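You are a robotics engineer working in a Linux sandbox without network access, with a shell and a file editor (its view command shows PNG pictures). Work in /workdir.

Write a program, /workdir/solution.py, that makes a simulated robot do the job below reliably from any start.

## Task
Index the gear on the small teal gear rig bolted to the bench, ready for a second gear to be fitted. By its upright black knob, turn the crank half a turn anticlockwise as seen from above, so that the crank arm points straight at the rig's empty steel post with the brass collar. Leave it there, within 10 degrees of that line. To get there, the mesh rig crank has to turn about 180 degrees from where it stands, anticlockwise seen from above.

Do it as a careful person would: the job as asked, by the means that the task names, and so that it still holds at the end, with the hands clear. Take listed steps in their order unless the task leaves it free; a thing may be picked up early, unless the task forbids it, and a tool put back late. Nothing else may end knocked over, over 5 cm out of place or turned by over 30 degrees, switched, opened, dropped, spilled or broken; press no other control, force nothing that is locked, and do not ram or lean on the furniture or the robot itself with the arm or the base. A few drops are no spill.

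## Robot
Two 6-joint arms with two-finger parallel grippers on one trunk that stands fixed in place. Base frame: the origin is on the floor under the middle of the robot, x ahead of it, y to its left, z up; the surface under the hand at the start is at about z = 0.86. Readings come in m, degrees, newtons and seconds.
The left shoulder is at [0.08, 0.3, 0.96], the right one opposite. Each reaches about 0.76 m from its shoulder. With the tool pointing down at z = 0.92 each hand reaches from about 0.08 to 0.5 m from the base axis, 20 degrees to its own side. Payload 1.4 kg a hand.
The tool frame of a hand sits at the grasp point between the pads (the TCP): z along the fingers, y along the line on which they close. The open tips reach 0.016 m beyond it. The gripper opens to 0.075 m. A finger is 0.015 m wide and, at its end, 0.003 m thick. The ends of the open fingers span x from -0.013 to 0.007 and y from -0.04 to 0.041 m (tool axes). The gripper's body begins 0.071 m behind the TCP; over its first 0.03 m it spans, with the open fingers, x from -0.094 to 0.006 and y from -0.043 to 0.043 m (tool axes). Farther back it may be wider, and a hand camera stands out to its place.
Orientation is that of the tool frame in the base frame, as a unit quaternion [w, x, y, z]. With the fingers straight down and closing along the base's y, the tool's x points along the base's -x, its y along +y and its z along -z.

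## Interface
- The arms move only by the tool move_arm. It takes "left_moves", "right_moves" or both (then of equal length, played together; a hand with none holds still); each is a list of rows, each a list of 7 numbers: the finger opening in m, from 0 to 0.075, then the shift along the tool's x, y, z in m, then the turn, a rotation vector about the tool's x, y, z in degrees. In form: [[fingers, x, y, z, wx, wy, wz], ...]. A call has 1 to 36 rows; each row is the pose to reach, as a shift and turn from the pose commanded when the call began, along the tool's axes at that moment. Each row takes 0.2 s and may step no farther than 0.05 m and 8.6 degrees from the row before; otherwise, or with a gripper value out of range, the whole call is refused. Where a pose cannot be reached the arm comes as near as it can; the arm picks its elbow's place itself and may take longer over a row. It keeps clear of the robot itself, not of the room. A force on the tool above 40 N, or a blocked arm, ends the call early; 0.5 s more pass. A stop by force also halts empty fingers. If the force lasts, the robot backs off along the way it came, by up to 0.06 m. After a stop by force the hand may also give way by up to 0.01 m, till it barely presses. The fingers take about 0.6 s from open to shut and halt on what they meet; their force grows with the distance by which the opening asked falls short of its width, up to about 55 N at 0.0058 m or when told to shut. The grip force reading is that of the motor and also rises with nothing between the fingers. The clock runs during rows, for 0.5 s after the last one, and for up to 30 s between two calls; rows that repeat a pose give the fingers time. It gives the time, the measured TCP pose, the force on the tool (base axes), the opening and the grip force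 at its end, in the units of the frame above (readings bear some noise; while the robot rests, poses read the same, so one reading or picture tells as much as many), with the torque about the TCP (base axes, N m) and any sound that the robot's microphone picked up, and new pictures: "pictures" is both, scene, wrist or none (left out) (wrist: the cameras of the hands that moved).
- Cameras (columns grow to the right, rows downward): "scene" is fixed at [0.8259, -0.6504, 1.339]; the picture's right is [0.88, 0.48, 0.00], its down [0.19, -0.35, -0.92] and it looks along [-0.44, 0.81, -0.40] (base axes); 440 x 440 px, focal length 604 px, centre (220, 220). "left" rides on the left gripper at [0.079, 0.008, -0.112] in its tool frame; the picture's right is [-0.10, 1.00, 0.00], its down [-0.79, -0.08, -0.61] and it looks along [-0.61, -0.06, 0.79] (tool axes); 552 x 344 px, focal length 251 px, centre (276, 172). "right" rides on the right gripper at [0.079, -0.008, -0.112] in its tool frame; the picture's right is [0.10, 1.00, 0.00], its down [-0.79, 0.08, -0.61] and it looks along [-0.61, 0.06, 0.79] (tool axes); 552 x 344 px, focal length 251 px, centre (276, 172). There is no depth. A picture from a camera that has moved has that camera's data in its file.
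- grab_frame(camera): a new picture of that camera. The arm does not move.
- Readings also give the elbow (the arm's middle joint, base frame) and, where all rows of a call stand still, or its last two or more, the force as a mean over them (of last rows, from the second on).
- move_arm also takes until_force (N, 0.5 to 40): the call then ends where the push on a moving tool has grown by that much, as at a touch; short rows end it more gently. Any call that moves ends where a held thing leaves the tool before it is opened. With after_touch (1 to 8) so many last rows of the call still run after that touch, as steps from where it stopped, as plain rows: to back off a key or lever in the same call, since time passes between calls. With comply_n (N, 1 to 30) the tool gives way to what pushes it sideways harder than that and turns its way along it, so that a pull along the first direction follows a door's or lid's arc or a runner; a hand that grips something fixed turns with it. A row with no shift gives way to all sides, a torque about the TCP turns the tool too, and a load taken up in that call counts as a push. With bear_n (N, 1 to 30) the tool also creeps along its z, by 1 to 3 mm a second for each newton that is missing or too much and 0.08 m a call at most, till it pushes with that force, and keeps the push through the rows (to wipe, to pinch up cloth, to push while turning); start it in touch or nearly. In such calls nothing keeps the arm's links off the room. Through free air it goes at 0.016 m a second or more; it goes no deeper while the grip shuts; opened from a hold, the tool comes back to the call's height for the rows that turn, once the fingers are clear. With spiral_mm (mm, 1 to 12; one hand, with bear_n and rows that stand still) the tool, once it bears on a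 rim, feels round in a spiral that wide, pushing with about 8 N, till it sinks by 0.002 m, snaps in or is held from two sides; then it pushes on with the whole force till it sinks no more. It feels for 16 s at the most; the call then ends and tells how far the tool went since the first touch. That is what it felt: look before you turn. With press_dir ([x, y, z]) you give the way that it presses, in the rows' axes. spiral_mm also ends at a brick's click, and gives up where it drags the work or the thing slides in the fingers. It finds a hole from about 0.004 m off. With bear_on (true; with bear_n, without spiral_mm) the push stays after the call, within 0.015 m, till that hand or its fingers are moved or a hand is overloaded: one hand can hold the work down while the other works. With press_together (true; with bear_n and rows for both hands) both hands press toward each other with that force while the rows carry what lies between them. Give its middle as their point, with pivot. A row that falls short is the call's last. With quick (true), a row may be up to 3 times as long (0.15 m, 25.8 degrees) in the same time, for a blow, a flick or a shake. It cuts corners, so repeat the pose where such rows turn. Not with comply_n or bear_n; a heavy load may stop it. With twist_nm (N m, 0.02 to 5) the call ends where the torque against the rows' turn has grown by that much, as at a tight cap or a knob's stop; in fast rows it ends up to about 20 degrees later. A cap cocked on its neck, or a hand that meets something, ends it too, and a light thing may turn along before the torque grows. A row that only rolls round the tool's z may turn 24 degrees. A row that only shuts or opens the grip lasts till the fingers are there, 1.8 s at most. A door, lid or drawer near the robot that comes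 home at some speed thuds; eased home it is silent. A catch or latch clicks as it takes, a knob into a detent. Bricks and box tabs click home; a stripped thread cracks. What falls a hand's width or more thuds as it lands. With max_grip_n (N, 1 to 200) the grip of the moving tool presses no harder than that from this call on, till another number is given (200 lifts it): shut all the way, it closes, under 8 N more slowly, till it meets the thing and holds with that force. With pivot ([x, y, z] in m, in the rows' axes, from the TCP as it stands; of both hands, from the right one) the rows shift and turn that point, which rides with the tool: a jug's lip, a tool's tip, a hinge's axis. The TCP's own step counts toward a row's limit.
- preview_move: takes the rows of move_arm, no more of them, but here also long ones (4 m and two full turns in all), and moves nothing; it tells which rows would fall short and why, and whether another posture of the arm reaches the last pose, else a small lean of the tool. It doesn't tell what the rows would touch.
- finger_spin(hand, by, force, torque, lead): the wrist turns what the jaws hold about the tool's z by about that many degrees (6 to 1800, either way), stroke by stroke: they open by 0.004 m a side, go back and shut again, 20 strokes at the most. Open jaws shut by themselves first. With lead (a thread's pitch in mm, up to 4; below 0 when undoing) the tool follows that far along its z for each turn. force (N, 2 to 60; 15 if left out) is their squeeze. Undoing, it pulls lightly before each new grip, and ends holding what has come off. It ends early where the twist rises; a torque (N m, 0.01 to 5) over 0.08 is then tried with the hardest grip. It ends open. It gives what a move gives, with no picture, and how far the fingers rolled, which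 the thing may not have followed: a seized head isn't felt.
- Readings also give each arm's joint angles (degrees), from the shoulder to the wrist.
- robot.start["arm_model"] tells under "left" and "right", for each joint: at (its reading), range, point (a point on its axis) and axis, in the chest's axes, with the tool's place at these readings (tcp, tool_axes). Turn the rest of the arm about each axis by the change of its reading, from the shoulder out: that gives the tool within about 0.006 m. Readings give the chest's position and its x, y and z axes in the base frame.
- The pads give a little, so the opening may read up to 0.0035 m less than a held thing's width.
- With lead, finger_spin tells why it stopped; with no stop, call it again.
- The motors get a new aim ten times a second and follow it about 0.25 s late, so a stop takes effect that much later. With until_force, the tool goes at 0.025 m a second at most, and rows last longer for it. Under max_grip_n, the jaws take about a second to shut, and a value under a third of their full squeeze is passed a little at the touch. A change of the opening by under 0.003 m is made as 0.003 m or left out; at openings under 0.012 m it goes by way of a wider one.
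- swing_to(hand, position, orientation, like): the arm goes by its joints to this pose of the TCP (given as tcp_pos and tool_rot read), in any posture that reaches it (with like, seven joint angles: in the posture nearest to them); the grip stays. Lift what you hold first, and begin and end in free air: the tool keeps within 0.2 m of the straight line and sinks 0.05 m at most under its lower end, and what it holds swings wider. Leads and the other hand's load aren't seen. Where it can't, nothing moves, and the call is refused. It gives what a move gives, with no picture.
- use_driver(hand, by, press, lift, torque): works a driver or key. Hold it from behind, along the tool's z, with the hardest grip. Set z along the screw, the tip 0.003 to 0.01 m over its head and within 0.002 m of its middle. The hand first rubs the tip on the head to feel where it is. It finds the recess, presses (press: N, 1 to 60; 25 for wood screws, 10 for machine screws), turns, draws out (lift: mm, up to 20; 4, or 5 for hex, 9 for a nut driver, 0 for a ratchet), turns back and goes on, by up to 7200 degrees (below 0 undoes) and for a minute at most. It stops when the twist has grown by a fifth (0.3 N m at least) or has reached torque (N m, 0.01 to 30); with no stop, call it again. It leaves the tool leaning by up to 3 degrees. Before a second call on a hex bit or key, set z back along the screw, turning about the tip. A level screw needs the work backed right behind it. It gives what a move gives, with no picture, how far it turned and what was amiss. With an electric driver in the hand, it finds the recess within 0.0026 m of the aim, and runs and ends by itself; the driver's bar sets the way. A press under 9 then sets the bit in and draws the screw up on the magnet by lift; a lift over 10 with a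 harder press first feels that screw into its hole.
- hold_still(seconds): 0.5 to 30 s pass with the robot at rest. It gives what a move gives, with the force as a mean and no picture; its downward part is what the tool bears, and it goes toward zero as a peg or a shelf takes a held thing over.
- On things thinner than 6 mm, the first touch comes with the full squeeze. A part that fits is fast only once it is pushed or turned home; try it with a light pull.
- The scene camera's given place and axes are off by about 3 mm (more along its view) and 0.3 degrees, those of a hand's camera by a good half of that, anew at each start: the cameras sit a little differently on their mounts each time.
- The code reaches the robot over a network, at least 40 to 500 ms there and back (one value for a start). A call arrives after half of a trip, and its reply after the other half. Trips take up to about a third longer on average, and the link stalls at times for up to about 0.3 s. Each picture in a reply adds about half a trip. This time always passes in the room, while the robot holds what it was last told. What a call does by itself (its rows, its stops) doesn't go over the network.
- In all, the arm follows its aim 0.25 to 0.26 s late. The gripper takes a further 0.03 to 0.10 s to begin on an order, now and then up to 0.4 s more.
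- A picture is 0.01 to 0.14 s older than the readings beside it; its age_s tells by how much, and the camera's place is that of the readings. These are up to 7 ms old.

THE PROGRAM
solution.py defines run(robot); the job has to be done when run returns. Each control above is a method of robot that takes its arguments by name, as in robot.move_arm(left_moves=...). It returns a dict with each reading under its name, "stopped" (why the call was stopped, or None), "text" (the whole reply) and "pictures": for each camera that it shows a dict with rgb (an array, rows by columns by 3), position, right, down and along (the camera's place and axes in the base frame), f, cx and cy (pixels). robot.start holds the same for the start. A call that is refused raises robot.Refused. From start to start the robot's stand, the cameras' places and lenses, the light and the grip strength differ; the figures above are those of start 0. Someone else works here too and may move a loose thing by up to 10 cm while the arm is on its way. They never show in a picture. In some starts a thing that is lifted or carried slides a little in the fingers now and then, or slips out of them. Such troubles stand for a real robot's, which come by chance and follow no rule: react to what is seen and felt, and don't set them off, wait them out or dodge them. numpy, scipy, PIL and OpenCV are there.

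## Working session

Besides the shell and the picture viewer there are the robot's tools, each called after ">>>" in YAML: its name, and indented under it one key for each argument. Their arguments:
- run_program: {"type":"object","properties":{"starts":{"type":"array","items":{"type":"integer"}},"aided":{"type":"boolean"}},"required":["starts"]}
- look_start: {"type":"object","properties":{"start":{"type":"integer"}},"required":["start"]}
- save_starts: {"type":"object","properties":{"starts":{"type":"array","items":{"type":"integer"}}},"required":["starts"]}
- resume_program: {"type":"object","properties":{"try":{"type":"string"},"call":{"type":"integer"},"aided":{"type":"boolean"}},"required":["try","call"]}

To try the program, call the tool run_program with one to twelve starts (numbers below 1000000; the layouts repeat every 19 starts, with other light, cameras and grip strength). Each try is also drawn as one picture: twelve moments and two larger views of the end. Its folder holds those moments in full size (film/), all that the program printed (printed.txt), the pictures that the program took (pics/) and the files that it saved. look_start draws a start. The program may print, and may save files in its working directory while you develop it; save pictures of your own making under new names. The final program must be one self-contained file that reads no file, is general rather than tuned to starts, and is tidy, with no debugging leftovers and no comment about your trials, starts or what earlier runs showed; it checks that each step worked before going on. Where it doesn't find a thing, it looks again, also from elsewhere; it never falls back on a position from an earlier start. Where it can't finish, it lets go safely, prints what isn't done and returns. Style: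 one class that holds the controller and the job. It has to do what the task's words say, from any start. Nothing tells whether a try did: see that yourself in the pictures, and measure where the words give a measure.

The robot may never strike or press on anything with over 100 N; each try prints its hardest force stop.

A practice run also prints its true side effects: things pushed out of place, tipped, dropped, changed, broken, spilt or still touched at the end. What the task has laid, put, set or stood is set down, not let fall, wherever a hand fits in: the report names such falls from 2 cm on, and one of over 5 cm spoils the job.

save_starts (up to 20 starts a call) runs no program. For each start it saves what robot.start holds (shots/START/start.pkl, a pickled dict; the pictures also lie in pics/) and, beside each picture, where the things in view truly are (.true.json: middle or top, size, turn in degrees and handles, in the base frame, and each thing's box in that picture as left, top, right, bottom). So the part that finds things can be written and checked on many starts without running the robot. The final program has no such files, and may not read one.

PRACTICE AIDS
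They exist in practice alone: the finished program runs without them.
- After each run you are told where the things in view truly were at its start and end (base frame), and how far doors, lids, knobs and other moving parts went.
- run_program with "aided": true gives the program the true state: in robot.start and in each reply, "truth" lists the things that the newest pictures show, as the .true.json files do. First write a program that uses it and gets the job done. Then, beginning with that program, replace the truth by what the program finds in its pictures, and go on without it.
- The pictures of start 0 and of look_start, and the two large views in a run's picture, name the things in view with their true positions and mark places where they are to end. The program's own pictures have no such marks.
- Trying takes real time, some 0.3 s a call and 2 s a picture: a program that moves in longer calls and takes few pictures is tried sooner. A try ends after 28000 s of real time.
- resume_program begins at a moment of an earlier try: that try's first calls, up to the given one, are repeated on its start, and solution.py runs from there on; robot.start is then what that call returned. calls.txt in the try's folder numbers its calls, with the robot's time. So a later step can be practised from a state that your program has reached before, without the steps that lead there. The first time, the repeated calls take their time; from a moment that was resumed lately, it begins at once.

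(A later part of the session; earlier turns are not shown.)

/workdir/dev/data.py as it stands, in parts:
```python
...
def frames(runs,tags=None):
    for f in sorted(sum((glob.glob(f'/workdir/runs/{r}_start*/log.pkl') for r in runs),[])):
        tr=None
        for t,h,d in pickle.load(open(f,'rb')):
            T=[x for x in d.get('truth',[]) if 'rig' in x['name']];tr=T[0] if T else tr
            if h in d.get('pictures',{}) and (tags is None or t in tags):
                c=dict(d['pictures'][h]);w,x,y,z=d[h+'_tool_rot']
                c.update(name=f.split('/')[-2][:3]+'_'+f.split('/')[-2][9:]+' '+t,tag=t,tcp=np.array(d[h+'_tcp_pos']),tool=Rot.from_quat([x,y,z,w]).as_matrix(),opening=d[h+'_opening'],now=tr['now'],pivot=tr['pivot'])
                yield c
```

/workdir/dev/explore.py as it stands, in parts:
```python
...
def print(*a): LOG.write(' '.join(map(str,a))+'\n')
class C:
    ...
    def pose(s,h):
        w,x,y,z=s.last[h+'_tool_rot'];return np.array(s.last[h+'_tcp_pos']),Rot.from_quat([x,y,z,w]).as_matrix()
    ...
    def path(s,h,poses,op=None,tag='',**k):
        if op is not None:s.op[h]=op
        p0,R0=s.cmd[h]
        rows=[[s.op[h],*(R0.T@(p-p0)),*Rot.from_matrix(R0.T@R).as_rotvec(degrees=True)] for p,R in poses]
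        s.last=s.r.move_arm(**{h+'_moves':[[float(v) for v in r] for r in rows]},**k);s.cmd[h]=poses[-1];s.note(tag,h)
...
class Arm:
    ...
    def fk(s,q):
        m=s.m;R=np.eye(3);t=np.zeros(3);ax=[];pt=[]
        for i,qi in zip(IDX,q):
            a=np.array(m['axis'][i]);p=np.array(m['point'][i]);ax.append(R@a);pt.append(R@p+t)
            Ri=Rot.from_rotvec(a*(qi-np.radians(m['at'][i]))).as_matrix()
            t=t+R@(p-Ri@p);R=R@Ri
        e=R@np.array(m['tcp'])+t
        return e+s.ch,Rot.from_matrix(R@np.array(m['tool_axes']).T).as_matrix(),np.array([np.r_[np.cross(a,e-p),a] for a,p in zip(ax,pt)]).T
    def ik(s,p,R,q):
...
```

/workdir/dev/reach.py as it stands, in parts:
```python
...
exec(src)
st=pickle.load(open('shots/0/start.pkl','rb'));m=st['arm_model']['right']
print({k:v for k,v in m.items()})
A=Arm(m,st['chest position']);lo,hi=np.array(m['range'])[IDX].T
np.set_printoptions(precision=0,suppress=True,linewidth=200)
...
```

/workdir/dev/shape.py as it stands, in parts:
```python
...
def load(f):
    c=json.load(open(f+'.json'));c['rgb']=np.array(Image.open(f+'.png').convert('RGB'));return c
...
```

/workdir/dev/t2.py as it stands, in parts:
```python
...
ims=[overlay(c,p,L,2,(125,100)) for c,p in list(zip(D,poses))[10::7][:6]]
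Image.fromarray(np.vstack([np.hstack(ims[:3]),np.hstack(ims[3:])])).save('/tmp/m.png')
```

```bash
cd /workdir; cat > dev/main.py <<'E'
"""Index the gear rig: turn its crank by the knob until it points at the empty post.

The hand camera finds the rig by fitting a model of its shape to the picture. The knob does
not spin on the crank, so the hand turns with it, in short strokes that the wrist can follow.
After each stroke the hand lets go and the camera measures what is left to turn.

A hand pose is (position, rotation matrix). A rig pose is (rotation matrix, position, crank
angle); its origin lies on the bench under the crank's axle, its x points at the post, and
the crank angle runs anticlockwise from there. Units are metres and radians unless named.
"""
import itertools

import cv2
import numpy as np
from scipy.ndimage import map_coordinates
from scipy.spatial.transform import Rotation

BENCH_Z = 0.86
UP = np.array([0.0, 0.0, 1.0])
JOINTS = [0, 1, 3, 4, 5, 6]
OPEN = 0.075
GRIP_N = 50
KNOB_WIDTHS = (0.014, 0.026)
GRIP_POINT = np.array([0.040, 0.0, 0.093])
PLATE_MIDDLE = np.array([0.042, 0.0, 0.014])
PLATE_AREA = 0.198 * 0.109
TOLERANCE_DEG = 3.0
MAX_STROKES = 16
GOOD_FIT = 0.5
TEAL, BRASS, STEEL, BLACK, HIDDEN = 1, 2, 3, 4, 5


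class Unfinished(Exception):
    """A step of the job did not work."""


def spin(angle):
    """Rotation about the vertical."""
    return Rotation.from_rotvec(UP * angle).as_matrix()


def aim(yaw, pitch):
    """Tool orientation with the fingers pitched down, closing level, the camera below."""
    s, c = np.sin(pitch), np.cos(pitch)
    return spin(yaw) @ np.array([[-s, 0.0, c], [0.0, 1.0, 0.0], [-c, 0.0, -s]])


def project(view, points):
    """Pixel columns and rows of points given in the base frame."""
    seen = (points - view["position"]) @ view["axes"].T
    return seen[:, :2] / np.maximum(seen[:, 2:], 0.01) * view["f"] + view["centre"]


def place(rig, points, turning=False):
    """Base-frame places of model points; the turning ones ride with the crank."""
    rotation, position, angle = rig
    points = np.where(np.asarray(turning, bool)[..., None], points @ spin(angle).T, points)
    return points @ rotation.T + position


def nudge(rig, step):
    """Rig pose changed by a rotation vector, a shift and a turn of the crank."""
    return Rotation.from_rotvec(step[:3]).as_matrix() @ rig[0], rig[1] + step[3:6], rig[2] + step[6]


def rig_shape():
    """Convex parts of the rig as (material, turns with the crank, corner points)."""
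    def lathe(x, y, profile, sides=24):
        angles = np.arange(sides) * 2 * np.pi / sides
        return np.array([[x + r * np.cos(a), y + r * np.sin(a), z] for r, z in profile for a in angles])

    def block(low, high, bevel):
        insets = bevel * (1 - np.eye(3))
        return np.array([p for d in insets for p in itertools.product(*zip(low + d, high - d))])

    tooth = np.array([[r, side * w, z] for r, w in ((34.6, 5.1), (40, 3.8), (44.8, 2))
                      for side in (-1, 1) for z in (23.1, 34.8)])
    parts = [(TEAL, False, block((-57.1, -54.4, 0), (141.3, 54.4, 14.3), 2))]
    parts += [(STEEL, False, lathe(x, y, [(9.1, 14.3), (9.1, 15.8), (7.1, 19.8)], 12))
              for x in (-45.9, 129.8) for y in (-44.2, 44.2)]
    parts += [(BRASS, False, lathe(83.7, 0, [(19.5, 14.3), (19.5, 22.9)])),
              (STEEL, False, lathe(83.7, 0, [(6.6, 22.9), (6.6, 37.7), (1.5, 47.7)], 12)),
              (STEEL, False, lathe(0, 0, [(35.6, 23.1), (35.6, 34.8)], 32)),
              (STEEL, False, lathe(0, 0, [(12.3, 34.8), (12.3, 52.8)]))]
    parts += [(STEEL, True, tooth @ spin(i * np.pi / 8).T) for i in range(16)]
    parts += [(BLACK, True, block((-11.6, -7.7, 52.8), (47.3, 7.7, 58.1), 1.5)),
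              (BLACK, True, lathe(40, 0, [(5.3, 58.1), (10, 74), (9.3, 103.2), (5.6, 104.4)]))]
    return [(material, turning, points / 1000) for material, turning, points in parts]


class CrankIndexer:
    """Arm control, vision and the job."""

    def __init__(self, robot):
        self.robot = robot
        self.state = robot.start
        self.parts = rig_shape()
        self.corners = np.vstack([points for _, _, points in self.parts])
        self.hand = "right"
        self.command = self.measured()
        self.at_knob = False

    # ---- arm ----

    def reading(self, name):
        return self.state[f"{self.hand}_{name}"]

    def measured(self):
        rotation = Rotation.from_quat(np.roll(self.reading("tool_rot"), -1))
        return np.array(self.reading("tcp_pos")), rotation.as_matrix()

    def arm_base(self):
        """Where the arm's upright first axis meets the bench's plane."""
        point = np.add(self.robot.start["arm_model"][self.hand]["point"][0], self.robot.start["chest position"])
        return np.array([point[0], point[1], BENCH_Z])

    def bearing(self, point):
        x, y, _ = point - self.arm_base()
        return np.arctan2(y, x)

    def forward(self, joints):
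        """Tool position, orientation and Jacobian at these joint angles."""
        model = self.robot.start["arm_model"][self.hand]
        rotation, shift = np.eye(3), np.array(self.robot.start["chest position"])
        axes, points = [], []
        for index, angle in zip(JOINTS, joints):
            axis, point = np.array(model["axis"][index]), np.array(model["point"][index])
            axes.append(rotation @ axis)
            points.append(rotation @ point + shift)
            turn = Rotation.from_rotvec(axis * (angle - np.radians(model["at"][index]))).as_matrix()
            shift, rotation = shift + rotation @ (point - turn @ point), rotation @ turn
        tcp = rotation @ model["tcp"] + shift
        jacobian = np.hstack([np.cross(axes, tcp - np.array(points)), axes]).T
        return tcp, rotation @ np.transpose(model["tool_axes"]), jacobian

    def reachable(self, pose):
        """Whether the arm reaches this pose with a bent elbow and room in every joint."""
        joints = np.array([self.bearing(pose[0]), 1.2, 0.9, 0.0, np.pi / 2, 0.0])
        low, high = np.array(self.robot.start["arm_model"][self.hand]["range"])[JOINTS].T
        for _ in range(12):
            tcp, rotation, jacobian = self.forward(joints)
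            error = np.r_[pose[0] - tcp, Rotation.from_matrix(pose[1] @ rotation.T).as_rotvec()]
            if np.abs(error).max() < 5e-4:
                angles = np.degrees(joints)
                return angles[2] > 30 and np.all(angles > low + 5) and np.all(angles < high - 5)
            joints += np.linalg.solve(jacobian.T @ jacobian + 1e-5 * np.eye(6), jacobian.T @ error)
        return False

    def follow(self, poses, opening=OPEN, **options):
        """Moves through these poses; tells whether the hand got to their end unhindered."""
        position, rotation = self.command
        rows = [[opening, *(rotation.T @ (p - position)),
                 *Rotation.from_matrix(rotation.T @ r).as_rotvec(degrees=True)] for p, r in poses]
        self.state = self.robot.move_arm(**{f"{self.hand}_moves": np.array(rows).tolist()}, **options)
        hindered = self.state["stopped"] or any("out of reach" in key for key in self.state)
        self.command = self.measured() if hindered else poses[-1]
        return not hindered

    def glide(self, position, rotation, step=0.02, **options):
        """Moves in a straight line to this pose and settles there."""
        start, facing = self.command
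        turn = Rotation.from_matrix(facing.T @ rotation).as_rotvec()
        count = 1 + int(max(np.linalg.norm(position - start) / step, np.linalg.norm(turn) / np.radians(6)))
        shares = np.minimum(np.arange(1, count + 3) / count, 1)
        return self.follow([(start + (position - start) * s, facing @ Rotation.from_rotvec(turn * s).as_matrix())
                            for s in shares], **options)

    def swing(self, position, rotation):
        """Goes by the joints through free air to this pose; tells whether that worked."""
        orientation = np.roll(Rotation.from_matrix(rotation).as_quat(), 1)
        try:
            self.state = self.robot.swing_to(hand=self.hand, position=position.tolist(),
                                             orientation=orientation.tolist())
        except self.robot.Refused:
            return False
        self.command = self.measured() if self.state["stopped"] else (position, rotation)
        return not self.state["stopped"]

    # ---- vision ----

    def snapshot(self):
        """Takes a picture with the hand at rest."""
        self.follow([self.command] * 2, pictures="wrist")
        return self.prepare(self.state["pictures"][self.hand])

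    def prepare(self, picture):
        """Adds to a picture the contrast maps of the rig's materials and the gripper's mask."""
        rgb = picture["rgb"].astype(np.float32)
        light = rgb.mean(2)
        teal = 3 * (rgb[..., 1:].mean(2) - rgb[..., 0]) / (cv2.GaussianBlur(light, (0, 0), 3) + 20)
        view = {"rgb": rgb, "position": np.array(picture["position"]), "f": picture["f"],
                "axes": np.array([picture["right"], picture["down"], picture["along"]]),
                "centre": np.array([picture["cx"], picture["cy"]]) - 0.5,
                "maps": {TEAL: teal, BRASS: -teal, STEEL: -teal, BLACK: -np.sqrt(light) / 5}}
        gap = self.reading("opening") / 2
        finger = np.array([[4, 0, 16], [4, 3, 16], [-6, 0, 16], [7, 5, -12], [7, 25, -64], [7, 0, -64],
                           [-70, 0, -64], [-70, 25, -64]]) / 1000 + [0, gap, 0]
        body = np.array(list(itertools.product((0.007, -0.09), (-0.06, 0.06), (-0.064, -0.1))))
        position, rotation = self.measured()
        mask = np.zeros(light.shape, np.uint8)
        for points in (finger, finger * [1, -1, 1], body):
            pixels = project(view, points @ rotation.T + position)
            cv2.fillConvexPoly(mask, cv2.convexHull(np.round(pixels).astype(np.int32)), 1)
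        view["gripper"] = cv2.dilate(mask, np.ones((17, 17), np.uint8)) > 0
        return view

    def outline(self, view, rig, crank=True):
        """Samples of the model's visible edges: model point, pixel, normal, material, turning."""
        labels = np.zeros(view["gripper"].shape, np.uint8)
        samples = []
        for material, turning, points in self.parts:
            if turning and not crank:
                continue
            pixels = project(view, place(rig, points, turning))
            hull = cv2.convexHull(pixels.astype(np.float32), returnPoints=False)[:, 0]
            cv2.fillConvexPoly(labels, np.round(pixels[hull] * 16).astype(np.int32), material, shift=4)
            both = np.c_[points, pixels][hull]
            sides = np.roll(both, -1, 0) - both
            lengths = np.hypot(*sides[:, 3:].T) + 1e-9
            ends = np.cumsum(lengths)
            along = np.arange(0.7, ends[-1], max(1.5, ends[-1] / 400))
            k = np.searchsorted(ends, along)
            spots = both[k] + (1 - (ends[k] - along) / lengths[k])[:, None] * sides[k]
            normals = sides[k][:, [4, 3]] * [1, -1] / lengths[k, None]
            samples.append(np.c_[spots, normals, np.tile([material, turning], (len(k), 1))])
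        labels[view["gripper"]] = HIDDEN
        samples = np.vstack(samples)
        material = samples[:, 7]
        inside, near, far = (map_coordinates(labels, (samples[:, 3:5] + d * samples[:, 5:7]).T[::-1],
                                             order=0, cval=HIDDEN) for d in (-1, 1.3, 2.5))
        contrasts = (material == BLACK) | ((near == np.where(material == TEAL, 0, TEAL)) & (far == near))
        kept = samples[(inside == material) & (near < material) & (far < material) & contrasts]
        return kept[:, :3], kept[:, 3:5], kept[:, 5:7], kept[:, 7], kept[:, 8]

    @staticmethod
    def nearest_edges(view, edges, reach):
        """Offset along its normal, in pixels, and strength of the picture's edge by each sample."""
        _, pixels, normals, materials, _ = edges
        steps = np.arange(-reach - 1, reach + 1.01, 0.5)
        spots = pixels[:, None] + steps[:, None] * normals[:, None]
        profile = np.zeros(spots.shape[:2])
        for material, contrast in view["maps"].items():
            own = materials == material
            profile[own] = map_coordinates(contrast, [spots[own, :, 1], spots[own, :, 0]], order=1, mode="nearest")
        drop = profile[:, :-4] + profile[:, 1:-3] - profile[:, 3:-1] - profile[:, 4:]
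        steps = steps[2:-2]
        best = np.clip(np.argmax(drop * np.exp(-0.5 * (steps / reach) ** 2), 1), 1, len(steps) - 2)
        before, peak, after = (drop[np.arange(len(drop)), best + i] for i in (-1, 0, 1))
        between = np.clip(0.5 * (before - after) / np.minimum(before - 2 * peak + after, -1e-6), -1, 1)
        return steps[best] + 0.5 * between, np.clip(peak / 0.6, 0, 1)

    def fit(self, view, rig, reaches, spread, crank=True):
        """Draws the model onto the picture's edges, staying about within spread of its start."""
        stiffness = 1 / np.repeat(spread, (3, 3, 1)) ** 2
        total = np.zeros(7)
        for reach in reaches:
            edges = self.outline(view, rig, crank)
            points, pixels, normals, _, turning = edges
            offsets, strength = self.nearest_edges(view, edges, reach)
            across = np.array([((project(view, place(nudge(rig, probe), points, turning)) - pixels) * normals).sum(1)
                               for probe in np.vstack([np.zeros(7), 1e-5 * np.eye(7)])])
            slope, offsets, step = (across[1:] - across[0]) / 1e-5, offsets - across[0], np.zeros(7)
            for width in reach / np.array([2, 2, 4, 4, 4, 4]):
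                weighted = slope * strength / (1 + ((offsets - step @ slope) / width) ** 2) / reach
                step = np.linalg.solve(weighted @ slope.T + np.diag(stiffness), weighted @ offsets - stiffness * total)
            rig, total = nudge(rig, step), total + step
        return rig

    def support(self, view, rig, crank=True, slack=1.0):
        """Shares of the frame's and of the black crank's outline that the picture bears out."""
        edges = self.outline(view, rig, crank)
        offsets, strength = self.nearest_edges(view, edges, 2 * slack)
        hits, black = strength * (np.abs(offsets) < slack), edges[3] == BLACK
        return hits[~black].sum() / max((~black).sum(), 150), hits[black].sum() / max(black.sum(), 50)

    def plate_guesses(self, view):
        """Rough rig poses for the teal patches of about the plate's size, either way round."""
        red, green, blue = cv2.GaussianBlur(view["rgb"], (0, 0), 1).transpose(2, 0, 1)
        excess = green - red
        teal = (excess > (red + green + blue + 30) / 30) & (green - blue > -0.5 * excess) & (green - blue < 0.7 * excess)
        teal = cv2.morphologyEx((teal & ~view["gripper"]).astype(np.uint8), cv2.MORPH_OPEN, np.ones((2, 2), np.uint8))
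        count, labels = cv2.connectedComponents(cv2.dilate(teal, np.ones((5, 5), np.uint8)))
        for label in range(1, count):
            pixels = np.argwhere((labels == label) & (teal > 0))[:, ::-1]
            rays = np.c_[(pixels - view["centre"]) / view["f"], np.ones(len(pixels))] @ view["axes"]
            if len(rays) < 300 or rays[:, 2].max() > -0.1:
                continue
            height = view["position"][2] - BENCH_Z - PLATE_MIDDLE[2]
            ground = view["position"] - rays * height / rays[:, 2:]
            middle, size, turn = cv2.minAreaRect(ground[:, :2].astype(np.float32))
            if 0.3 < np.prod(size) / PLATE_AREA < 3:
                for way in (0, 180):
                    rotation = spin(np.radians(turn + way + 90 * (size[1] > size[0])))
                    top = np.array([*middle, BENCH_Z + PLATE_MIDDLE[2]])
                    scale = np.clip(np.sqrt(PLATE_AREA / np.prod(size)), 0.8, 1.25)
                    top = view["position"] + (top - view["position"]) * scale
                    yield rotation, top - rotation @ PLATE_MIDDLE, 0.0

    def detect(self, view):
        """Finds the rig and its crank angle in a view from above; None if they are not plain."""
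        spread = (0.1, 0.04, 0.1)
        frames = [self.fit(view, guess, (14, 10, 7, 5, 3, 2, 2), spread, crank=False)
                  for guess in self.plate_guesses(view)]
        if not frames:
            return None
        rotation, position, _ = max(frames, key=lambda rig: self.support(view, rig, crank=False)[0])
        trials = [(rotation, position, angle) for angle in np.radians(np.arange(0, 360, 7.5))]
        trials.sort(key=lambda rig: -self.support(view, rig, slack=2.5)[1])
        fits = [self.fit(view, rig, (5, 3, 2, 2), spread) for rig in trials[:4]]
        rig = max(fits, key=lambda rig: sum(self.support(view, rig)))
        return rig if min(self.support(view, rig)) > GOOD_FIT else None

    def track(self, view, rig):
        """Finds the rig in a close view, near its expected pose; None if the knob is not plain."""
        _, pixels, normals, materials, _ = self.outline(view, rig)
        shifts = np.stack(np.meshgrid(*[np.arange(-60, 61, 3)] * 2), -1)
        votes = np.zeros(shifts.shape[:2], np.float32)
        for material, contrast in view["maps"].items():
            smooth = cv2.GaussianBlur(contrast, (0, 0), 2.5)
            slopes = np.stack(np.gradient(smooth)[::-1], -1) * ~view["gripper"][..., None]
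            slopes = np.pad(slopes, ((62, 62), (62, 62), (0, 0)))
            own = materials == material
            spots = np.round(pixels[own]).astype(int) + 62 + shifts[:, :, None]
            response = -(slopes[spots[..., 1], spots[..., 0]] * normals[own]).sum(-1)
            votes += np.clip(response / 0.08, -1, 1).sum(-1) * (1 if material == BLACK else 0.3)
        peaks = votes == cv2.dilate(votes, np.ones((5, 5), np.uint8))
        depth = (place(rig, GRIP_POINT, True) - view["position"]) @ view["axes"][2]
        fits = []
        for shift in shifts[peaks][np.argsort(-votes[peaks])[:3]]:
            guess = rig[0], rig[1] + shift @ view["axes"][:2] * depth / view["f"], rig[2]
            fits.append(self.fit(view, guess, (10, 7, 5, 3, 2, 2), (0.05, 0.02, 0.03)))
        rig = max(fits, key=lambda rig: np.dot(self.support(view, rig, slack=1.5), (0.3, 1)))
        return rig if self.support(view, rig, slack=1.5)[1] > GOOD_FIT else None

    def levelled(self, rig):
        """Takes out of a seen rig pose the tilt that comes from the wrist's reading error."""
        tcp = self.measured()[0]
        fix = Rotation.from_rotvec(np.cross(rig[0][:, 2], UP)).as_matrix()
        return fix @ rig[0], tcp + fix @ (rig[1] - tcp), rig[2]

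    def look_from(self, position, rotation):
        """The rig's pose as seen from this hand pose, or None."""
        if not (self.reachable((position, rotation)) and self.swing(position, rotation)):
            return None
        rig = self.detect(self.snapshot())
        return rig and self.levelled(rig)

    # ---- job ----

    def search(self):
        """Looks over the bench with one hand after the other until the rig shows."""
        for self.hand, inward in (("right", 1), ("left", -1)):
            self.command = self.measured()
            rest = self.command[0] + 0.14 * UP, self.command[1]
            if not self.glide(*rest):
                continue
            for pitch, yaw in itertools.product(np.radians([52, 62]), inward * np.radians([25, 40, 5, -20])):
                rig = self.look_from(self.arm_base() + spin(yaw) @ [0.44, 0, 0.18], aim(yaw, pitch))
                if rig:
                    return rig
            self.swing(*rest)
        raise Unfinished("the gear rig was not found")

    def inspect(self, rig):
        """Measures the rig anew from close above, from another side if need be."""
        axle = np.array([*rig[1][:2], BENCH_Z])
        for side, back, pitch in ((0, 0.185, 54), (-12, 0.2, 51), (12, 0.2, 51), (0, 0.22, 54), (0, 0.22, 45)):
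            yaw = self.bearing(axle) + np.radians(side)
            seen = self.look_from(axle + spin(yaw) @ [-back, 0, 0.16], aim(yaw, np.radians(pitch)))
            if seen:
                return seen
        raise Unfinished("the crank could not be made out")

    @staticmethod
    def degrees_left(rig):
        """The anticlockwise turn still to go; below zero if the crank has just passed the post."""
        return (60 - np.degrees(rig[2])) % 360 - 60

    def plan(self, rig):
        """Chooses the next stroke's turn and the hand's yaw and pitch at its start."""
        left = np.radians(self.degrees_left(rig))
        axle, knob = rig[1], place(rig, GRIP_POINT, True)
        for pitches in ((30, 26, 22, 19), (16, 13)):
            for longest in np.radians([48, 32, 20]):
                turn = left / np.ceil(abs(left) / longest)
                for pitch, side in itertools.product(np.radians(pitches), np.radians([0, 8, -8, 14, -14])):
                    yaw = self.bearing(axle) + side - turn / 2
                    if all(self.reachable((axle + spin(a) @ (knob - axle), aim(yaw + a, pitch))) for a in (0, turn)):
                        return turn, yaw, pitch
        raise Unfinished("the knob is out of reach")

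    def take_knob(self, rig, yaw, pitch):
        """Steers the fingers round the knob by the camera and shuts them; gives the rig's pose or None."""
        rotation, ahead = aim(yaw, pitch), spin(yaw)[:, 0]
        if not self.glide(place(rig, GRIP_POINT, True) - 0.075 * ahead + 0.015 * UP, rotation):
            return None
        self.at_knob = True
        for gap in (0.035, 0, 0, 0, 0):
            rig = self.track(self.snapshot(), rig)
            if rig is None:
                return None
            error = place(rig, GRIP_POINT, True) - gap * ahead - self.measured()[0]
            if gap == 0 and np.linalg.norm(error) < 0.005:
                break
            if not self.glide(self.command[0] + error, rotation, step=0.01):
                return None
        self.follow([self.command] * 6, opening=0.0, max_grip_n=GRIP_N)
        return rig if self.holding() else None

    def holding(self):
        return KNOB_WIDTHS[0] < self.reading("opening") < KNOB_WIDTHS[1]

    def crank(self, rig, turn):
        """Carries the held knob round the axle, the hand turning with it."""
        position, rotation = self.command
        radius = (place(rig, GRIP_POINT, True) - place(rig, GRIP_POINT * UP)) * [1, 1, 0]
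        count = 1 + int(abs(turn) / np.radians(3))
        angles = turn * np.minimum(np.arange(1, count + 3) / count, 1)
        return self.follow([(position - radius + spin(a) @ radius, spin(a) @ rotation) for a in angles], opening=0.0)

    def let_go(self):
        """Opens the fingers and draws the hand back and up, clear of the knob."""
        if not self.at_knob:
            return
        self.follow([self.command] * 4)
        position, rotation = self.command
        self.glide(position - 0.05 * rotation[:, 2] + 0.04 * UP, rotation, step=0.012)
        self.at_knob = False

    def index_crank(self):
        rig = self.inspect(self.search())
        for _ in range(MAX_STROKES):
            if abs(self.degrees_left(rig)) < TOLERANCE_DEG:
                break
            turn, yaw, pitch = self.plan(rig)
            held = self.take_knob(rig, yaw, pitch)
            if held:
                self.crank(held, turn)
            self.let_go()
            rig = self.inspect(rig)
        return self.degrees_left(rig)

    def run(self):
        try:
            left = self.index_crank()
            print(f"The crank stands {abs(left):.1f} degrees from the line to the post.")
        except (Unfinished, self.robot.Refused) as trouble:
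            self.let_go()
            print(f"The crank is not indexed: {trouble}.")


def run(robot):
    CrankIndexer(robot).run()
E
cat > dev/off.py <<'E'
import sys,time,pickle,glob;sys.path.insert(0,'/workdir/dev')
from main import *
import main
from PIL import Image,ImageDraw
np.set_printoptions(precision=2,suppress=True,linewidth=170)
class Fake: start=pickle.load(open('/workdir/shots/0/start.pkl','rb'))
C=CrankIndexer(Fake)
def states(runs,tags=None):
    for f in sorted(sum((glob.glob(f'/workdir/runs/{r}*/log.pkl') for r in runs),[])):
        tr=None
        for i,(t,h,d) in enumerate(pickle.load(open(f,'rb'))):
            T=[x for x in (d.get('truth') or []) if 'rig' in x['name']];tr=T[0] if T else tr
            if h in d.get('pictures',{}) and (tags is None or t in tags):
                C.state=d;C.hand=h;v=C.prepare(d['pictures'][h]);v.update(name=f.split('/')[-2].replace('start','')+f' {i} '+t,tr=tr,d=d);yield v
def truerig(v): return spin(-np.pi/2),np.array([*v['tr']['pivot'][:2],.86]),np.radians(180+v['tr']['now'])
def draw(v,rig,txt=''):
    im=v['rgb'].astype('u1')
    if rig:
        for u,w in C.outline(v,rig)[1]: im[int(round(w)),int(round(u))]=(255,0,0)
    im=Image.fromarray(im);ImageDraw.Draw(im).text((5,330),v['name']+' '+txt,fill=(255,255,0));return im
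def mont(ims,cols=3,out='/tmp/m.png'):
    w,h=ims[0].size;W=Image.new('RGB',(w*cols,h*((len(ims)+cols-1)//cols)))
    for i,im in enumerate(ims):W.paste(im,(w*(i%cols),h*(i//cols)))
    W.save(out)
E
cat > dev/t4.py <<'E'
from off import *
main.GOOD_FIT=0;bad=[]
for v in states(['007'],['lookA','survey']):
    t=time.time();r=C.detect(v);t=time.time()-t
    if r is None: print(v['name'],None);bad.append(draw(v,r));continue
    s=C.support(v,r);l=C.levelled(r);e=180-C.degrees_left(r)-v['tr']['now']
    print(v['name'],np.array(s),'ang err %.1f'%e,'now',v['tr']['now'],'pos',((r[1]-truerig(v)[1])*1000).round(),'lev',((l[1]-truerig(v)[1])*1000).round(),'%.1fs'%t)
    if min(s)<.55 or abs(e)>3: bad.append(draw(v,r))
if bad: mont(bad[:9])
E
python3 dev/t4.py
```

```text
007_1 1 survey [0.92 0.95] ang err 0.6 now 0.0 pos [11.  8. 26.] lev [2. 0. 4.] 0.2s
007_1 2 lookA [0.9  0.86] ang err -0.3 now 0.0 pos [ 7. 12. 22.] lev [-0.  5.  9.] 0.2s
007_1 36 lookA [0.91 0.87] ang err 0.2 now 207.7 pos [ 8. 10. 22.] lev [0. 3. 9.] 0.3s
007_12 1 survey [0.74 0.86] ang err -0.5 now 0.0 pos [ 8. 13. 14.] lev [ 2. 11.  4.] 0.2s
007_12 2 lookA [0.72 0.73] ang err -0.6 now 0.0 pos [ 9. 12. 11.] lev [ 2. 10.  5.] 0.3s
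007_12 39 lookA [0.69 0.75] ang err 0.7 now 202.7 pos [ 9. 13. 11.] lev [ 2. 10.  5.] 0.3s
007_3 1 survey [0.92 0.87] ang err 0.2 now 0.0 pos [ 2. -5. -4.] lev [ 5. -2.  0.] 0.3s
007_3 2 lookA [0.85 0.81] ang err -0.4 now 0.0 pos [ 2. -2. -3.] lev [ 3.  0. -2.] 0.3s
007_3 31 lookA [0.87 0.91] ang err 0.4 now 168.8 pos [ 2. -2. -3.] lev [ 3.  0. -2.] 0.3s
007_4 1 survey [0.75 0.9 ] ang err -0.5 now 0.0 pos [  2.  -2. -11.] lev [ 7. -2. -4.] 0.2s
007_4 2 lookA [0.8 0.9] ang err -0.4 now 0.0 pos [-0. -2. -7.] lev [ 5.  0. -0.] 0.2s
007_4 29 lookA [0.81 0.84] ang err -0.2 now 162.8 pos [-2. -1. -6.] lev [4. 1. 0.] 0.2s
007_5 1 survey [0.87 0.87] ang err -0.5 now 0.0 pos [ 2. 10.  6.] lev [-1.  9.  1.] 0.2s
007_5 2 lookA [0.9  0.87] ang err -0.6 now 0.0 pos [3. 7. 5.] lev [-1.  7.  2.] 0.3s
007_5 36 lookA [0.89 0.86] ang err 0.2 now 211.3 pos [3. 5. 5.] lev [-0.  6.  2.] 0.3s
007_9 1 survey [0.86 0.87] ang err -0.0 now 0.0 pos [ 2.  0. 10.] lev [-2.  0.  4.] 0.3s
007_9 2 lookA [0.79 0.8 ] ang err -0.6 now 0.0 pos [1. 2. 7.] lev [-4.  2.  4.] 0.3s
007_9 35 lookA [0.78 0.78] ang err 0.0 now 197.4 pos [0. 3. 7.] lev [-4.  3.  3.] 0.3s
```

```bash
cd /workdir/dev; cat > t5.py <<'E'
from off import *
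main.GOOD_FIT=0;ims=[];rng=np.random.default_rng(0)
for v in states(sys.argv[1].split(','),sys.argv[2].split(',')):
    out=[];T=truerig(v);p,R=C.measured();t=time.time()
    for k in range(4):
        g=nudge(T,np.r_[0,0,0,rng.uniform(-.012,.012,3)*(k>0),0])
        r=C.track(v,g);out.append(np.r_[R.T@(place(r,GRIP_POINT,True)-p)*1000,C.support(v,r,slack=1.5)])
    out=np.array(out);print(v['name'],'true',(R.T@(place(T,GRIP_POINT,True)-p)*1000).round(),'seen',out[0],'spread',np.ptp(out,axis=0),'%.1fs'%((time.time()-t)/4))
    ims.append((out[:,4].min()-np.ptp(out,axis=0)[:3].max()/20,draw(v,r)))
mont([i for _,i in sorted(ims,key=lambda x:x[0])[:6]])
E
python3 t5.py 007 pre,servo,back
```

```text
007_1 5 pre true [ 8.  2. 94.] seen [-14.68   9.34  82.89   0.25   0.86] spread [0.02 0.   0.03 0.01 0.  ] 0.1s
007_1 6 servo true [-8. -1. 52.] seen [-27.79   6.04  41.27   0.3    0.92] spread [1.19 0.34 2.9  0.14 0.05] 0.1s
007_1 8 servo true [5. 1. 1.] seen [-14.1    7.35  -6.98   0.32   0.59] spread [ 4.89  0.52 10.49  0.19  0.15] 0.1s
007_1 35 back true [-17.  57. 130.] seen [-41.73  59.42 117.05   0.62   0.79] spread [0.   0.01 0.02 0.   0.01] 0.1s
007_12 5 pre true [-20.   2.  87.] seen [-38.08  11.01  81.55   0.65   0.71] spread [0.   0.   0.01 0.   0.  ] 0.1s
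007_12 6 servo true [-2.  0. 57.] seen [-17.85   8.04  53.03   0.58   0.87] spread [0.   0.   0.   0.01 0.  ] 0.1s
007_12 8 servo true [ 6. -1.  1.] seen [-7.53  3.07 -2.85  0.26  0.87] spread [0. 0. 0. 0. 0.] 0.1s
007_12 38 back true [-24.   1. 105.] seen [-42.51   5.72 100.49   0.63   0.69] spread [0. 0. 0. 0. 0.] 0.1s
007_3 5 pre true [-16.   2.  89.] seen [-15.3    2.29  93.98   0.23   0.94] spread [0.   0.01 0.03 0.   0.  ] 0.1s
007_3 6 servo true [-4. -0. 55.] seen [-3.46 -1.71 59.37  0.01  0.92] spread [0.04 0.01 0.08 0.   0.  ] 0.1s
007_3 8 servo true [6. 1. 1.] seen [ 5.57 -0.81  5.4   0.    0.91] spread [0.13 0.01 0.25 0.   0.  ] 0.1s
007_3 30 back true [-21.  18. 111.] seen [-18.89  14.79 117.65   0.68   0.95] spread [0.   0.   0.01 0.   0.  ] 0.1s
007_4 5 pre true [ 8.  2. 94.] seen [ 11.14   1.53 101.65   0.     0.87] spread [0.09 0.01 0.29 0.   0.  ] 0.1s
007_4 6 servo true [-10.  -0.  52.] seen [-6.4  -1.55 56.9   0.02  0.65] spread [0.23 0.09 0.41 0.01 0.01] 0.1s
007_4 8 servo true [ 1. -1.  0.] seen [ 0.59 -4.39  6.06  0.    0.93] spread [0.   0.   0.01 0.   0.  ] 0.1s
007_4 28 back true [-23.  25. 116.] seen [-19.1   21.66 123.47   0.63   0.84] spread [0.03 0.   0.06 0.01 0.  ] 0.1s
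007_5 5 pre true [11.  1. 94.] seen [ 2.46  3.03 94.27  0.    0.96] spread [0.04 0.01 0.14 0.   0.  ] 0.1s
007_5 6 servo true [-11.  -0.  51.] seen [-17.53   0.7   48.04   0.45   0.87] spread [0.79 0.47 2.5  0.07 0.05] 0.1s
007_5 8 servo true [ 5. -0.  1.] seen [-1.08 -1.81 -1.94  0.02  0.89] spread [0.01 0.   0.03 0.   0.  ] 0.1s
007_5 35 back true [  6.  50. 123.] seen [ -0.17  48.47 121.06   0.08   0.96] spread [0.02 0.04 0.13 0.   0.  ] 0.1s
007_9 5 pre true [-18.   4.  89.] seen [-25.16   8.92  83.39   0.66   0.92] spread [0.   0.   0.01 0.   0.  ] 0.1s
007_9 6 servo true [-3.  1. 53.] seen [-8.51  5.53 47.45  0.17  0.95] spread [0.01 0.   0.03 0.   0.  ] 0.1s
007_9 8 servo true [ 4. -1.  2.] seen [-0.11  1.6  -3.69  0.05  0.9 ] spread [0.04 0.   0.06 0.   0.01] 0.1s
007_9 34 back true [-10.  32. 124.] seen [-16.52  30.64 119.12   0.71   0.86] spread [0.   0.01 0.03 0.01 0.  ] 0.1s
```

View /tmp/m.png

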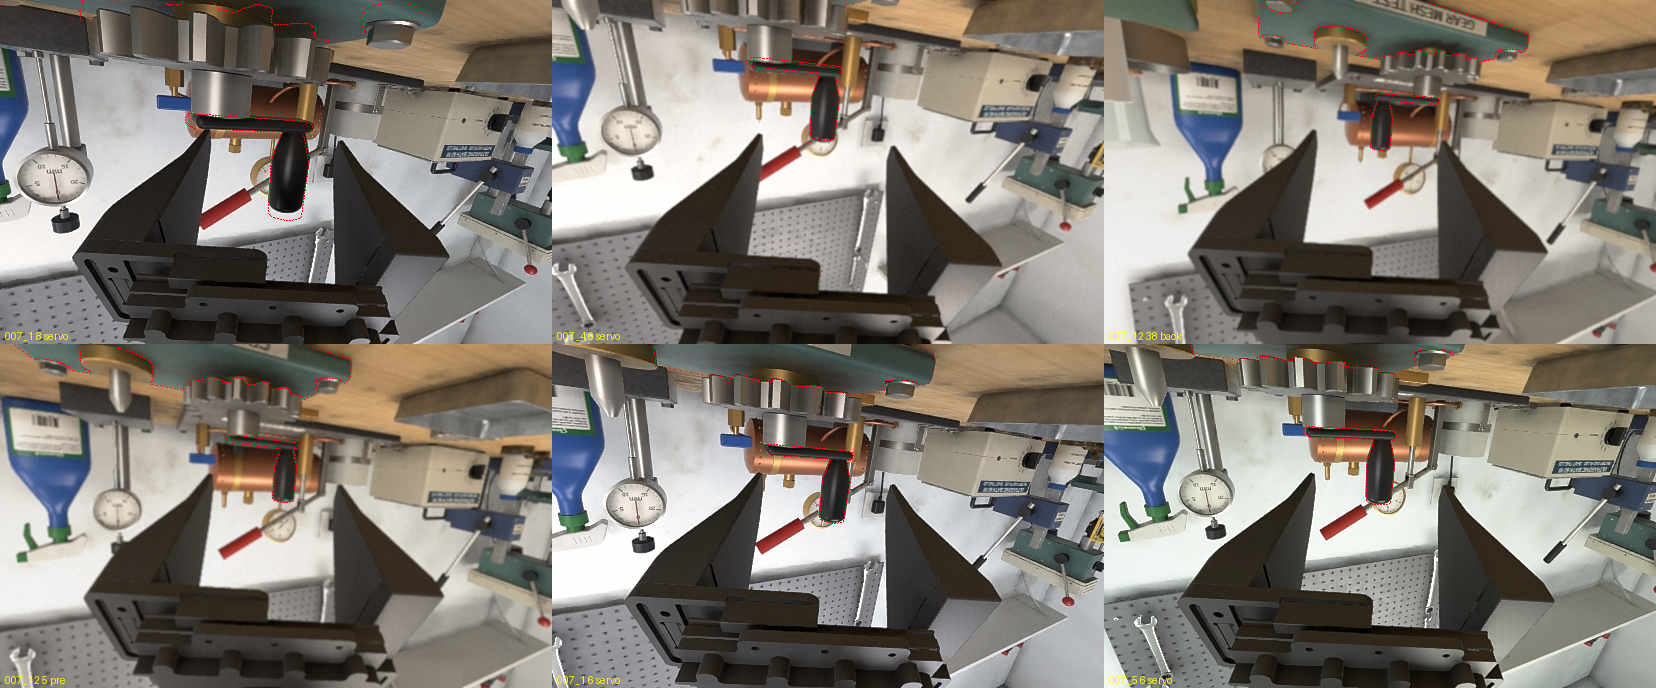

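```bash
cd /workdir; python3 - <<'E'
s=open('dev/main.py').read()
old=s[s.index("        depth = (place(rig, GRIP_POINT, True) - view"):s.index("        rig = max(fits, key=lambda rig: np.dot(")]
new='''        ray = place(rig, GRIP_POINT, True) - view["position"]
        fits = []
        for shift, farther in itertools.product(shifts[peaks][np.argsort(-votes[peaks])[:3]], (-0.07, 0, 0.07)):
            aside = shift @ view["axes"][:2] * (ray @ view["axes"][2]) / view["f"]
            guess = rig[0], rig[1] + aside + farther * (ray + aside), rig[2]
            fits.append(self.fit(view, guess, (10, 7, 5, 3, 2, 2), (0.05, 0.02, 0.03)))
'''
open('dev/main.py','w').write(s.replace(old,new))
E
cat > dev/hooks.py <<'E'


import pickle, inspect as _i
_LOG=open('dbg.txt','w',buffering=1);_ALL=[]
np.set_printoptions(suppress=True,precision=1,linewidth=200)
def _p(*a): _LOG.write(' '.join(map(str,a))+'\n')
def _truth(s):
    T=[x for x in (s.state.get('truth') or []) if 'rig' in x['name']];return T[0] if T else None
def _wrap(name,after):
    f=getattr(CrankIndexer,name)
    def g(s,*a,**k):
        r=f(s,*a,**k);after(s,r,a);return r
    setattr(CrankIndexer,name,g)
def _note(s,r,a):
    tag=[x.function for x in _i.stack() if x.function in('take_knob','crank','let_go','inspect','search','index_crank','run','withdraw')][0]
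    p,R=s.measured();L=s.state;t=_truth(s);_ALL.append((tag,s.hand,dict(L)))
    _p(' ',tag,r,'t',L['time_s'],'p',(p*1000).round(),'err',(p-s.command[0])*1000,Rotation.from_matrix(R@s.command[1].T).as_rotvec(degrees=True),'F',s.reading('contact_force'),s.reading('torque')[2],'op',s.reading('opening'),s.reading('gripper_force'),L['stopped'],t and t['now'])
_wrap('follow',_note);_wrap('swing',_note)
_wrap('detect',lambda s,r,a:_p('DETECT',r and ('angle %.1f'%(180-s.degrees_left(r)),np.array(s.support(a[0],r))*100,s.levelled(r)[1]*1000),_truth(s) and _truth(s)['now']))
_wrap('track',lambda s,r,a:_p('TRACK',r and (s.measured()[1].T@(place(r,GRIP_POINT,True)-s.measured()[0])*1000,np.array(s.support(a[0],r,slack=1.5))*100,'angle %.1f'%(180-s.degrees_left(r)))))
_wrap('plan',lambda s,r,a:_p('PLAN',np.degrees(r)))
_run=run
def run(robot):
    try: _run(robot)
    finally: pickle.dump(_ALL,open('log.pkl','wb'))
E
cat dev/main.py dev/hooks.py > solution.py; cd dev; python3 t5.py 007_start1 pre,servo,back
```

```text
007_1 5 pre true [ 8.  2. 94.] seen [-14.67   9.34  82.85   0.25   0.86] spread [0.04 0.01 0.07 0.   0.  ] 0.2s
007_1 6 servo true [-8. -1. 52.] seen [-27.56   6.22  40.14   0.41   0.93] spread [0.49 0.23 0.82 0.04 0.01] 0.2s
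007_1 8 servo true [5. 1. 1.] seen [-18.04   7.43  -1.71   0.16   0.75] spread [2.56 0.09 2.88 0.34 0.  ] 0.2s
007_1 35 back true [-17.  57. 130.] seen [-41.73  59.42 117.05   0.62   0.79] spread [0.01 0.02 0.04 0.   0.01] 0.2s
007_12 5 pre true [-20.   2.  87.] seen [-38.08  11.01  81.55   0.65   0.71] spread [0.   0.   0.01 0.   0.  ] 0.2s
007_12 6 servo true [-2.  0. 57.] seen [-17.85   8.04  53.04   0.59   0.87] spread [0.05 0.01 0.06 0.01 0.  ] 0.2s
007_12 8 servo true [ 6. -1.  1.] seen [-7.53  3.07 -2.85  0.26  0.87] spread [0. 0. 0. 0. 0.] 0.2s
007_12 38 back true [-24.   1. 105.] seen [-42.5    5.72 100.47   0.64   0.69] spread [0.01 0.   0.02 0.   0.  ] 0.2s
```

>>> run_program:
  starts: [0,1,2]
  aided: true

```text
start 0: the program ran to its end; ended at 5 s after 2 calls; force stops 0; side effects: none; picture: runs/008_start0/film.png
truly, at the start (base frame, m): mesh rig crank middle [0.66, -0.041, 0.9], turned to 0.0 degrees (shut 0.0, open 360.0); ink pad middle [0.46, -0.45, 0.868], turned -90.0 degrees; 15 mm spanner middle [0.57, 0.355, 0.864], turned -88.0 degrees; sponge middle [0.605, -0.25, 0.876]; steel parts tray middle [0.6, 0.17, 0.871], turned -90.0 degrees; bench scale tare button middle [0.594, -0.515, 0.879], slid to -0.0 (shut 0.0, open 0.002); new change gear middle [0.7, 0.3, 0.866], turned -90.0 degrees; steel tender panel middle [0.6, 0.54, 0.861], turned -90.0 degrees; bench scale middle [0.68, -0.46, 0.869], turned -90.0 degrees; oily eccentric middle [0.73, 0.52, 0.868], turned -40.0 degrees; job card middle [0.63, -0.63, 0.861], turned -87.0 degrees; thin slide block middle [0.76, 0.05, 0.865], turned -86.0 degrees; sanding block middle [0.605, 0.695, 0.875], turned -2.0 degrees
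truly, at the end (base frame, m): mesh rig crank middle [0.66, -0.041, 0.9], turned to 0.0 degrees (shut 0.0, open 360.0); ink pad middle [0.46, -0.45, 0.868], turned -90.0 degrees; 15 mm spanner middle [0.57, 0.355, 0.864], turned -88.0 degrees; sponge middle [0.605, -0.25, 0.876]; steel parts tray middle [0.6, 0.17, 0.871], turned -90.0 degrees; bench scale tare button middle [0.594, -0.515, 0.879], slid to -0.0 (shut 0.0, open 0.002); new change gear middle [0.7, 0.3, 0.866], turned -90.0 degrees; steel tender panel middle [0.6, 0.54, 0.861], turned -90.0 degrees; bench scale middle [0.68, -0.46, 0.869], turned -90.0 degrees; oily eccentric middle [0.73, 0.52, 0.868], turned -40.0 degrees; job card middle [0.63, -0.63, 0.861], turned -87.0 degrees
truly, parts that move: mesh rig crank turns from 0 (shut) to 360 (open) degrees: 0 at the start, 0 to 0 on the way, 0 at the end; bench scale tare button slides from 0 (shut) to 2 (open) mm: -0 at the start, -0 to -0 on the way, -0 at the end
The crank is not indexed: the gear rig was not found.

start 1: the program ran to its end; ended at 5 s after 2 calls; force stops 0; side effects: none; picture: runs/008_start1/film.png
truly, at the start (base frame, m): mesh rig crank middle [0.71, 0.009, 0.9], turned to 0.0 degrees (shut 0.0, open 360.0); ink pad middle [0.51, -0.4, 0.868], turned -90.0 degrees; 15 mm spanner middle [0.62, 0.405, 0.864], turned -88.0 degrees; steel parts tray middle [0.65, 0.22, 0.871], turned -90.0 degrees; sponge middle [0.655, -0.2, 0.876]; bench scale tare button middle [0.644, -0.465, 0.879], slid to -0.0 (shut 0.0, open 0.002); bench scale middle [0.73, -0.41, 0.869], turned -90.0 degrees; new change gear middle [0.75, 0.35, 0.866], turned -90.0 degrees; steel tender panel middle [0.65, 0.59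, 0.861], turned -90.0 degrees; job card middle [0.68, -0.58, 0.861], turned -87.0 degrees
truly, at the end (base frame, m): mesh rig crank middle [0.71, 0.009, 0.9], turned to 0.0 degrees (shut 0.0, open 360.0); ink pad middle [0.51, -0.4, 0.868], turned -90.0 degrees; 15 mm spanner middle [0.62, 0.405, 0.864], turned -88.0 degrees; sponge middle [0.655, -0.2, 0.876]; steel parts tray middle [0.65, 0.22, 0.871], turned -90.0 degrees; bench scale middle [0.73, -0.41, 0.869], turned -90.0 degrees; new change gear middle [0.75, 0.35, 0.866], turned -90.0 degrees; pot of small nuts middle [0.79, -0.27, 0.898], turned -90.0 degrees; steel tender panel middle [0.65, 0.59, 0.861], turned -90.0 degrees; job card middle [0.68, -0.58, 0.861], turned -87.0 degrees
truly, parts that move: mesh rig crank turns from 0 (shut) to 360 (open) degrees: 0 at the start, 0 to 0 on the way, 0 at the end; bench scale tare button slides from 0 (shut) to 2 (open) mm: -0 at the start, -0 to -0 on the way, -0 at the end
The crank is not indexed: the gear rig was not found.

start 2: the program ran to its end; ended at 4 s after 2 calls; force stops 0; side effects: none; picture: runs/008_start2/film.png
truly, at the start (base frame, m): mesh rig crank middle [0.71, -0.041, 0.9], turned to 0.0 degrees (shut 0.0, open 360.0); ink pad middle [0.51, -0.45, 0.868], turned -90.0 degrees; 15 mm spanner middle [0.62, 0.355, 0.864], turned -88.0 degrees; sponge middle [0.655, -0.25, 0.876]; steel parts tray middle [0.65, 0.17, 0.871], turned -90.0 degrees; bench scale tare button middle [0.644, -0.515, 0.879], slid to -0.0 (shut 0.0, open 0.002); steel tender panel middle [0.65, 0.54, 0.861], turned -90.0 degrees; new change gear middle [0.75, 0.3, 0.866], turned -90.0 degrees; bench scale middle [0.73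, -0.46, 0.869], turned -90.0 degrees; job card middle [0.68, -0.63, 0.861], turned -87.0 degrees; oily eccentric middle [0.78, 0.52, 0.868], turned -40.0 degrees
truly, at the end (base frame, m): mesh rig crank middle [0.71, -0.041, 0.9], turned to 0.0 degrees (shut 0.0, open 360.0); ink pad middle [0.51, -0.45, 0.868], turned -90.0 degrees; 15 mm spanner middle [0.62, 0.355, 0.864], turned -88.0 degrees; sponge middle [0.655, -0.25, 0.876]; steel parts tray middle [0.65, 0.17, 0.871], turned -90.0 degrees; steel tender panel middle [0.65, 0.54, 0.861], turned -90.0 degrees; new change gear middle [0.75, 0.3, 0.866], turned -90.0 degrees; bench scale middle [0.73, -0.46, 0.869], turned -90.0 degrees
truly, parts that move: mesh rig crank turns from 0 (shut) to 360 (open) degrees: 0 at the start, 0 to 0 on the way, 0 at the end; bench scale tare button slides from 0 (shut) to 2 (open) mm: -0 at the start, -0 to -0 on the way, -0 at the end
The crank is not indexed: the gear rig was not found.
```

```bash
cd /workdir; cat runs/008_start0/dbg.txt; python3 - <<'E'
import pickle
for t,h,d in pickle.load(open('runs/008_start0/log.pkl','rb')): print(list(d.keys())); print(d['text'][:700])
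E
```

```text
  search False t 2.2 p [ 397. -301. 1009.] err [0. 0. 0.] [0. 0. 0.] F [-8.4, 0.1, -5.0] -0.04 op 0.0749 0.1 None 0.0
  search False t 4.6 p [ 396.  301. 1011.] err [0. 0. 0.] [0. 0. 0.] F [-4.3, 0.3, -1.6] 0.02 op 0.0749 0.2 None 0.0
['stopped', 'text', 'time_s', 'left_tcp_pos', 'left_tool_rot', 'left_contact_force', 'left_torque', 'left_opening', 'left_gripper_force', 'left_joint angles', 'left_elbow', 'right_tcp_pos', 'right_tool_rot', 'right_contact_force', 'right_torque', 'right_opening', 'right_gripper_force', 'right_joint angles', 'right_elbow', 'right hand out of reach, approached as far as the arm can', "right joints allow a turn about the tool's z of", 'chest position', 'chest axes', 'truth', 'pictures']
time_s: 2.2
left_tcp_pos: [0.397, 0.3008, 0.8868]
left_tool_rot: [0.0, 0.003, 1.0, 0.004]
left_contact_force: [0.0, 0.5, -0.5]
left_torque: [-0.04, 0.0, -0.01]
left_opening: 0.0749
left_gripper_force: 0.1
left_joint angles: [0.1, 26.6, 0.0, 93.1, 60.3, 90.5, -0.3]
left_elbow: [0.1978, 0.2999, 1.1959]
right_tcp_pos: [0.3967, -0.301, 1.0093]
right_tool_rot: [0.003, 0.0, 1.0, 0.004]
right_contact_force: [-8.4, 0.1, -5.0]
right_torque: [0.02, -0.05, -0.04]
right_opening: 0.0749
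right_gripper_force: 0.1
right_joint angles: [-0.4, 25.3, 0.0, 66.8, 87.6, 89.5, -0.4]
right_elbow: [0.1929, -0.3008, 1.1989]
right hand out of reach, approached as far as the arm can: row 8 (row 8: joint 4 at its end (1 
['stopped', 'text', 'time_s', 'left_tcp_pos', 'left_tool_rot', 'left_contact_force', 'left_torque', 'left_opening', 'left_gripper_force', 'left_joint angles', 'left_elbow', 'left hand out of reach, approached as far as the arm can', 'right_tcp_pos', 'right_tool_rot', 'right_contact_force', 'right_torque', 'right_opening', 'right_gripper_force', 'right_joint angles', 'right_elbow', "left joints allow a turn about the tool's z of", 'chest position', 'chest axes', 'truth', 'pictures']
time_s: 4.6
left_tcp_pos: [0.3961, 0.3012, 1.011]
left_tool_rot: [0.004, 0.004, 1.0, 0.004]
left_contact_force: [-4.3, 0.3, -1.6]
left_torque: [-0.01, -0.01, 0.02]
left_opening: 0.0749
left_gripper_force: 0.2
left_joint angles: [0.1, 24.9, 0.0, 66.9, 87.6, 90.5, -0.3]
left_elbow: [0.1909, 0.2998, 1.2002]
left hand out of reach, approached as far as the arm can: row 8 (row 8: joint 4 at its end (1 is at the shoulder); short by 0.017 m and 0.0 degrees)
right_tcp_pos: [0.3971, -0.3004, 1.0096]
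right_tool_rot: [0.004, -0.001, 1.0, 0.003]
right_contact_force: [-4.2, 0.6, -2.5]
right_torque: [-0.01, -0.04, 0.02]
right_opening: 0.0749
right_gripper_force: 0.0
right_joint angles: [-0.3, 25.2, 0.0, 6
```

```bash
cd /workdir; sed -i 's/self.command\[0\] + 0.14 \* UP/self.command[0] + 0.1 * UP/' dev/main.py; cat dev/main.py dev/hooks.py > solution.py
```

```text
(no output)
```

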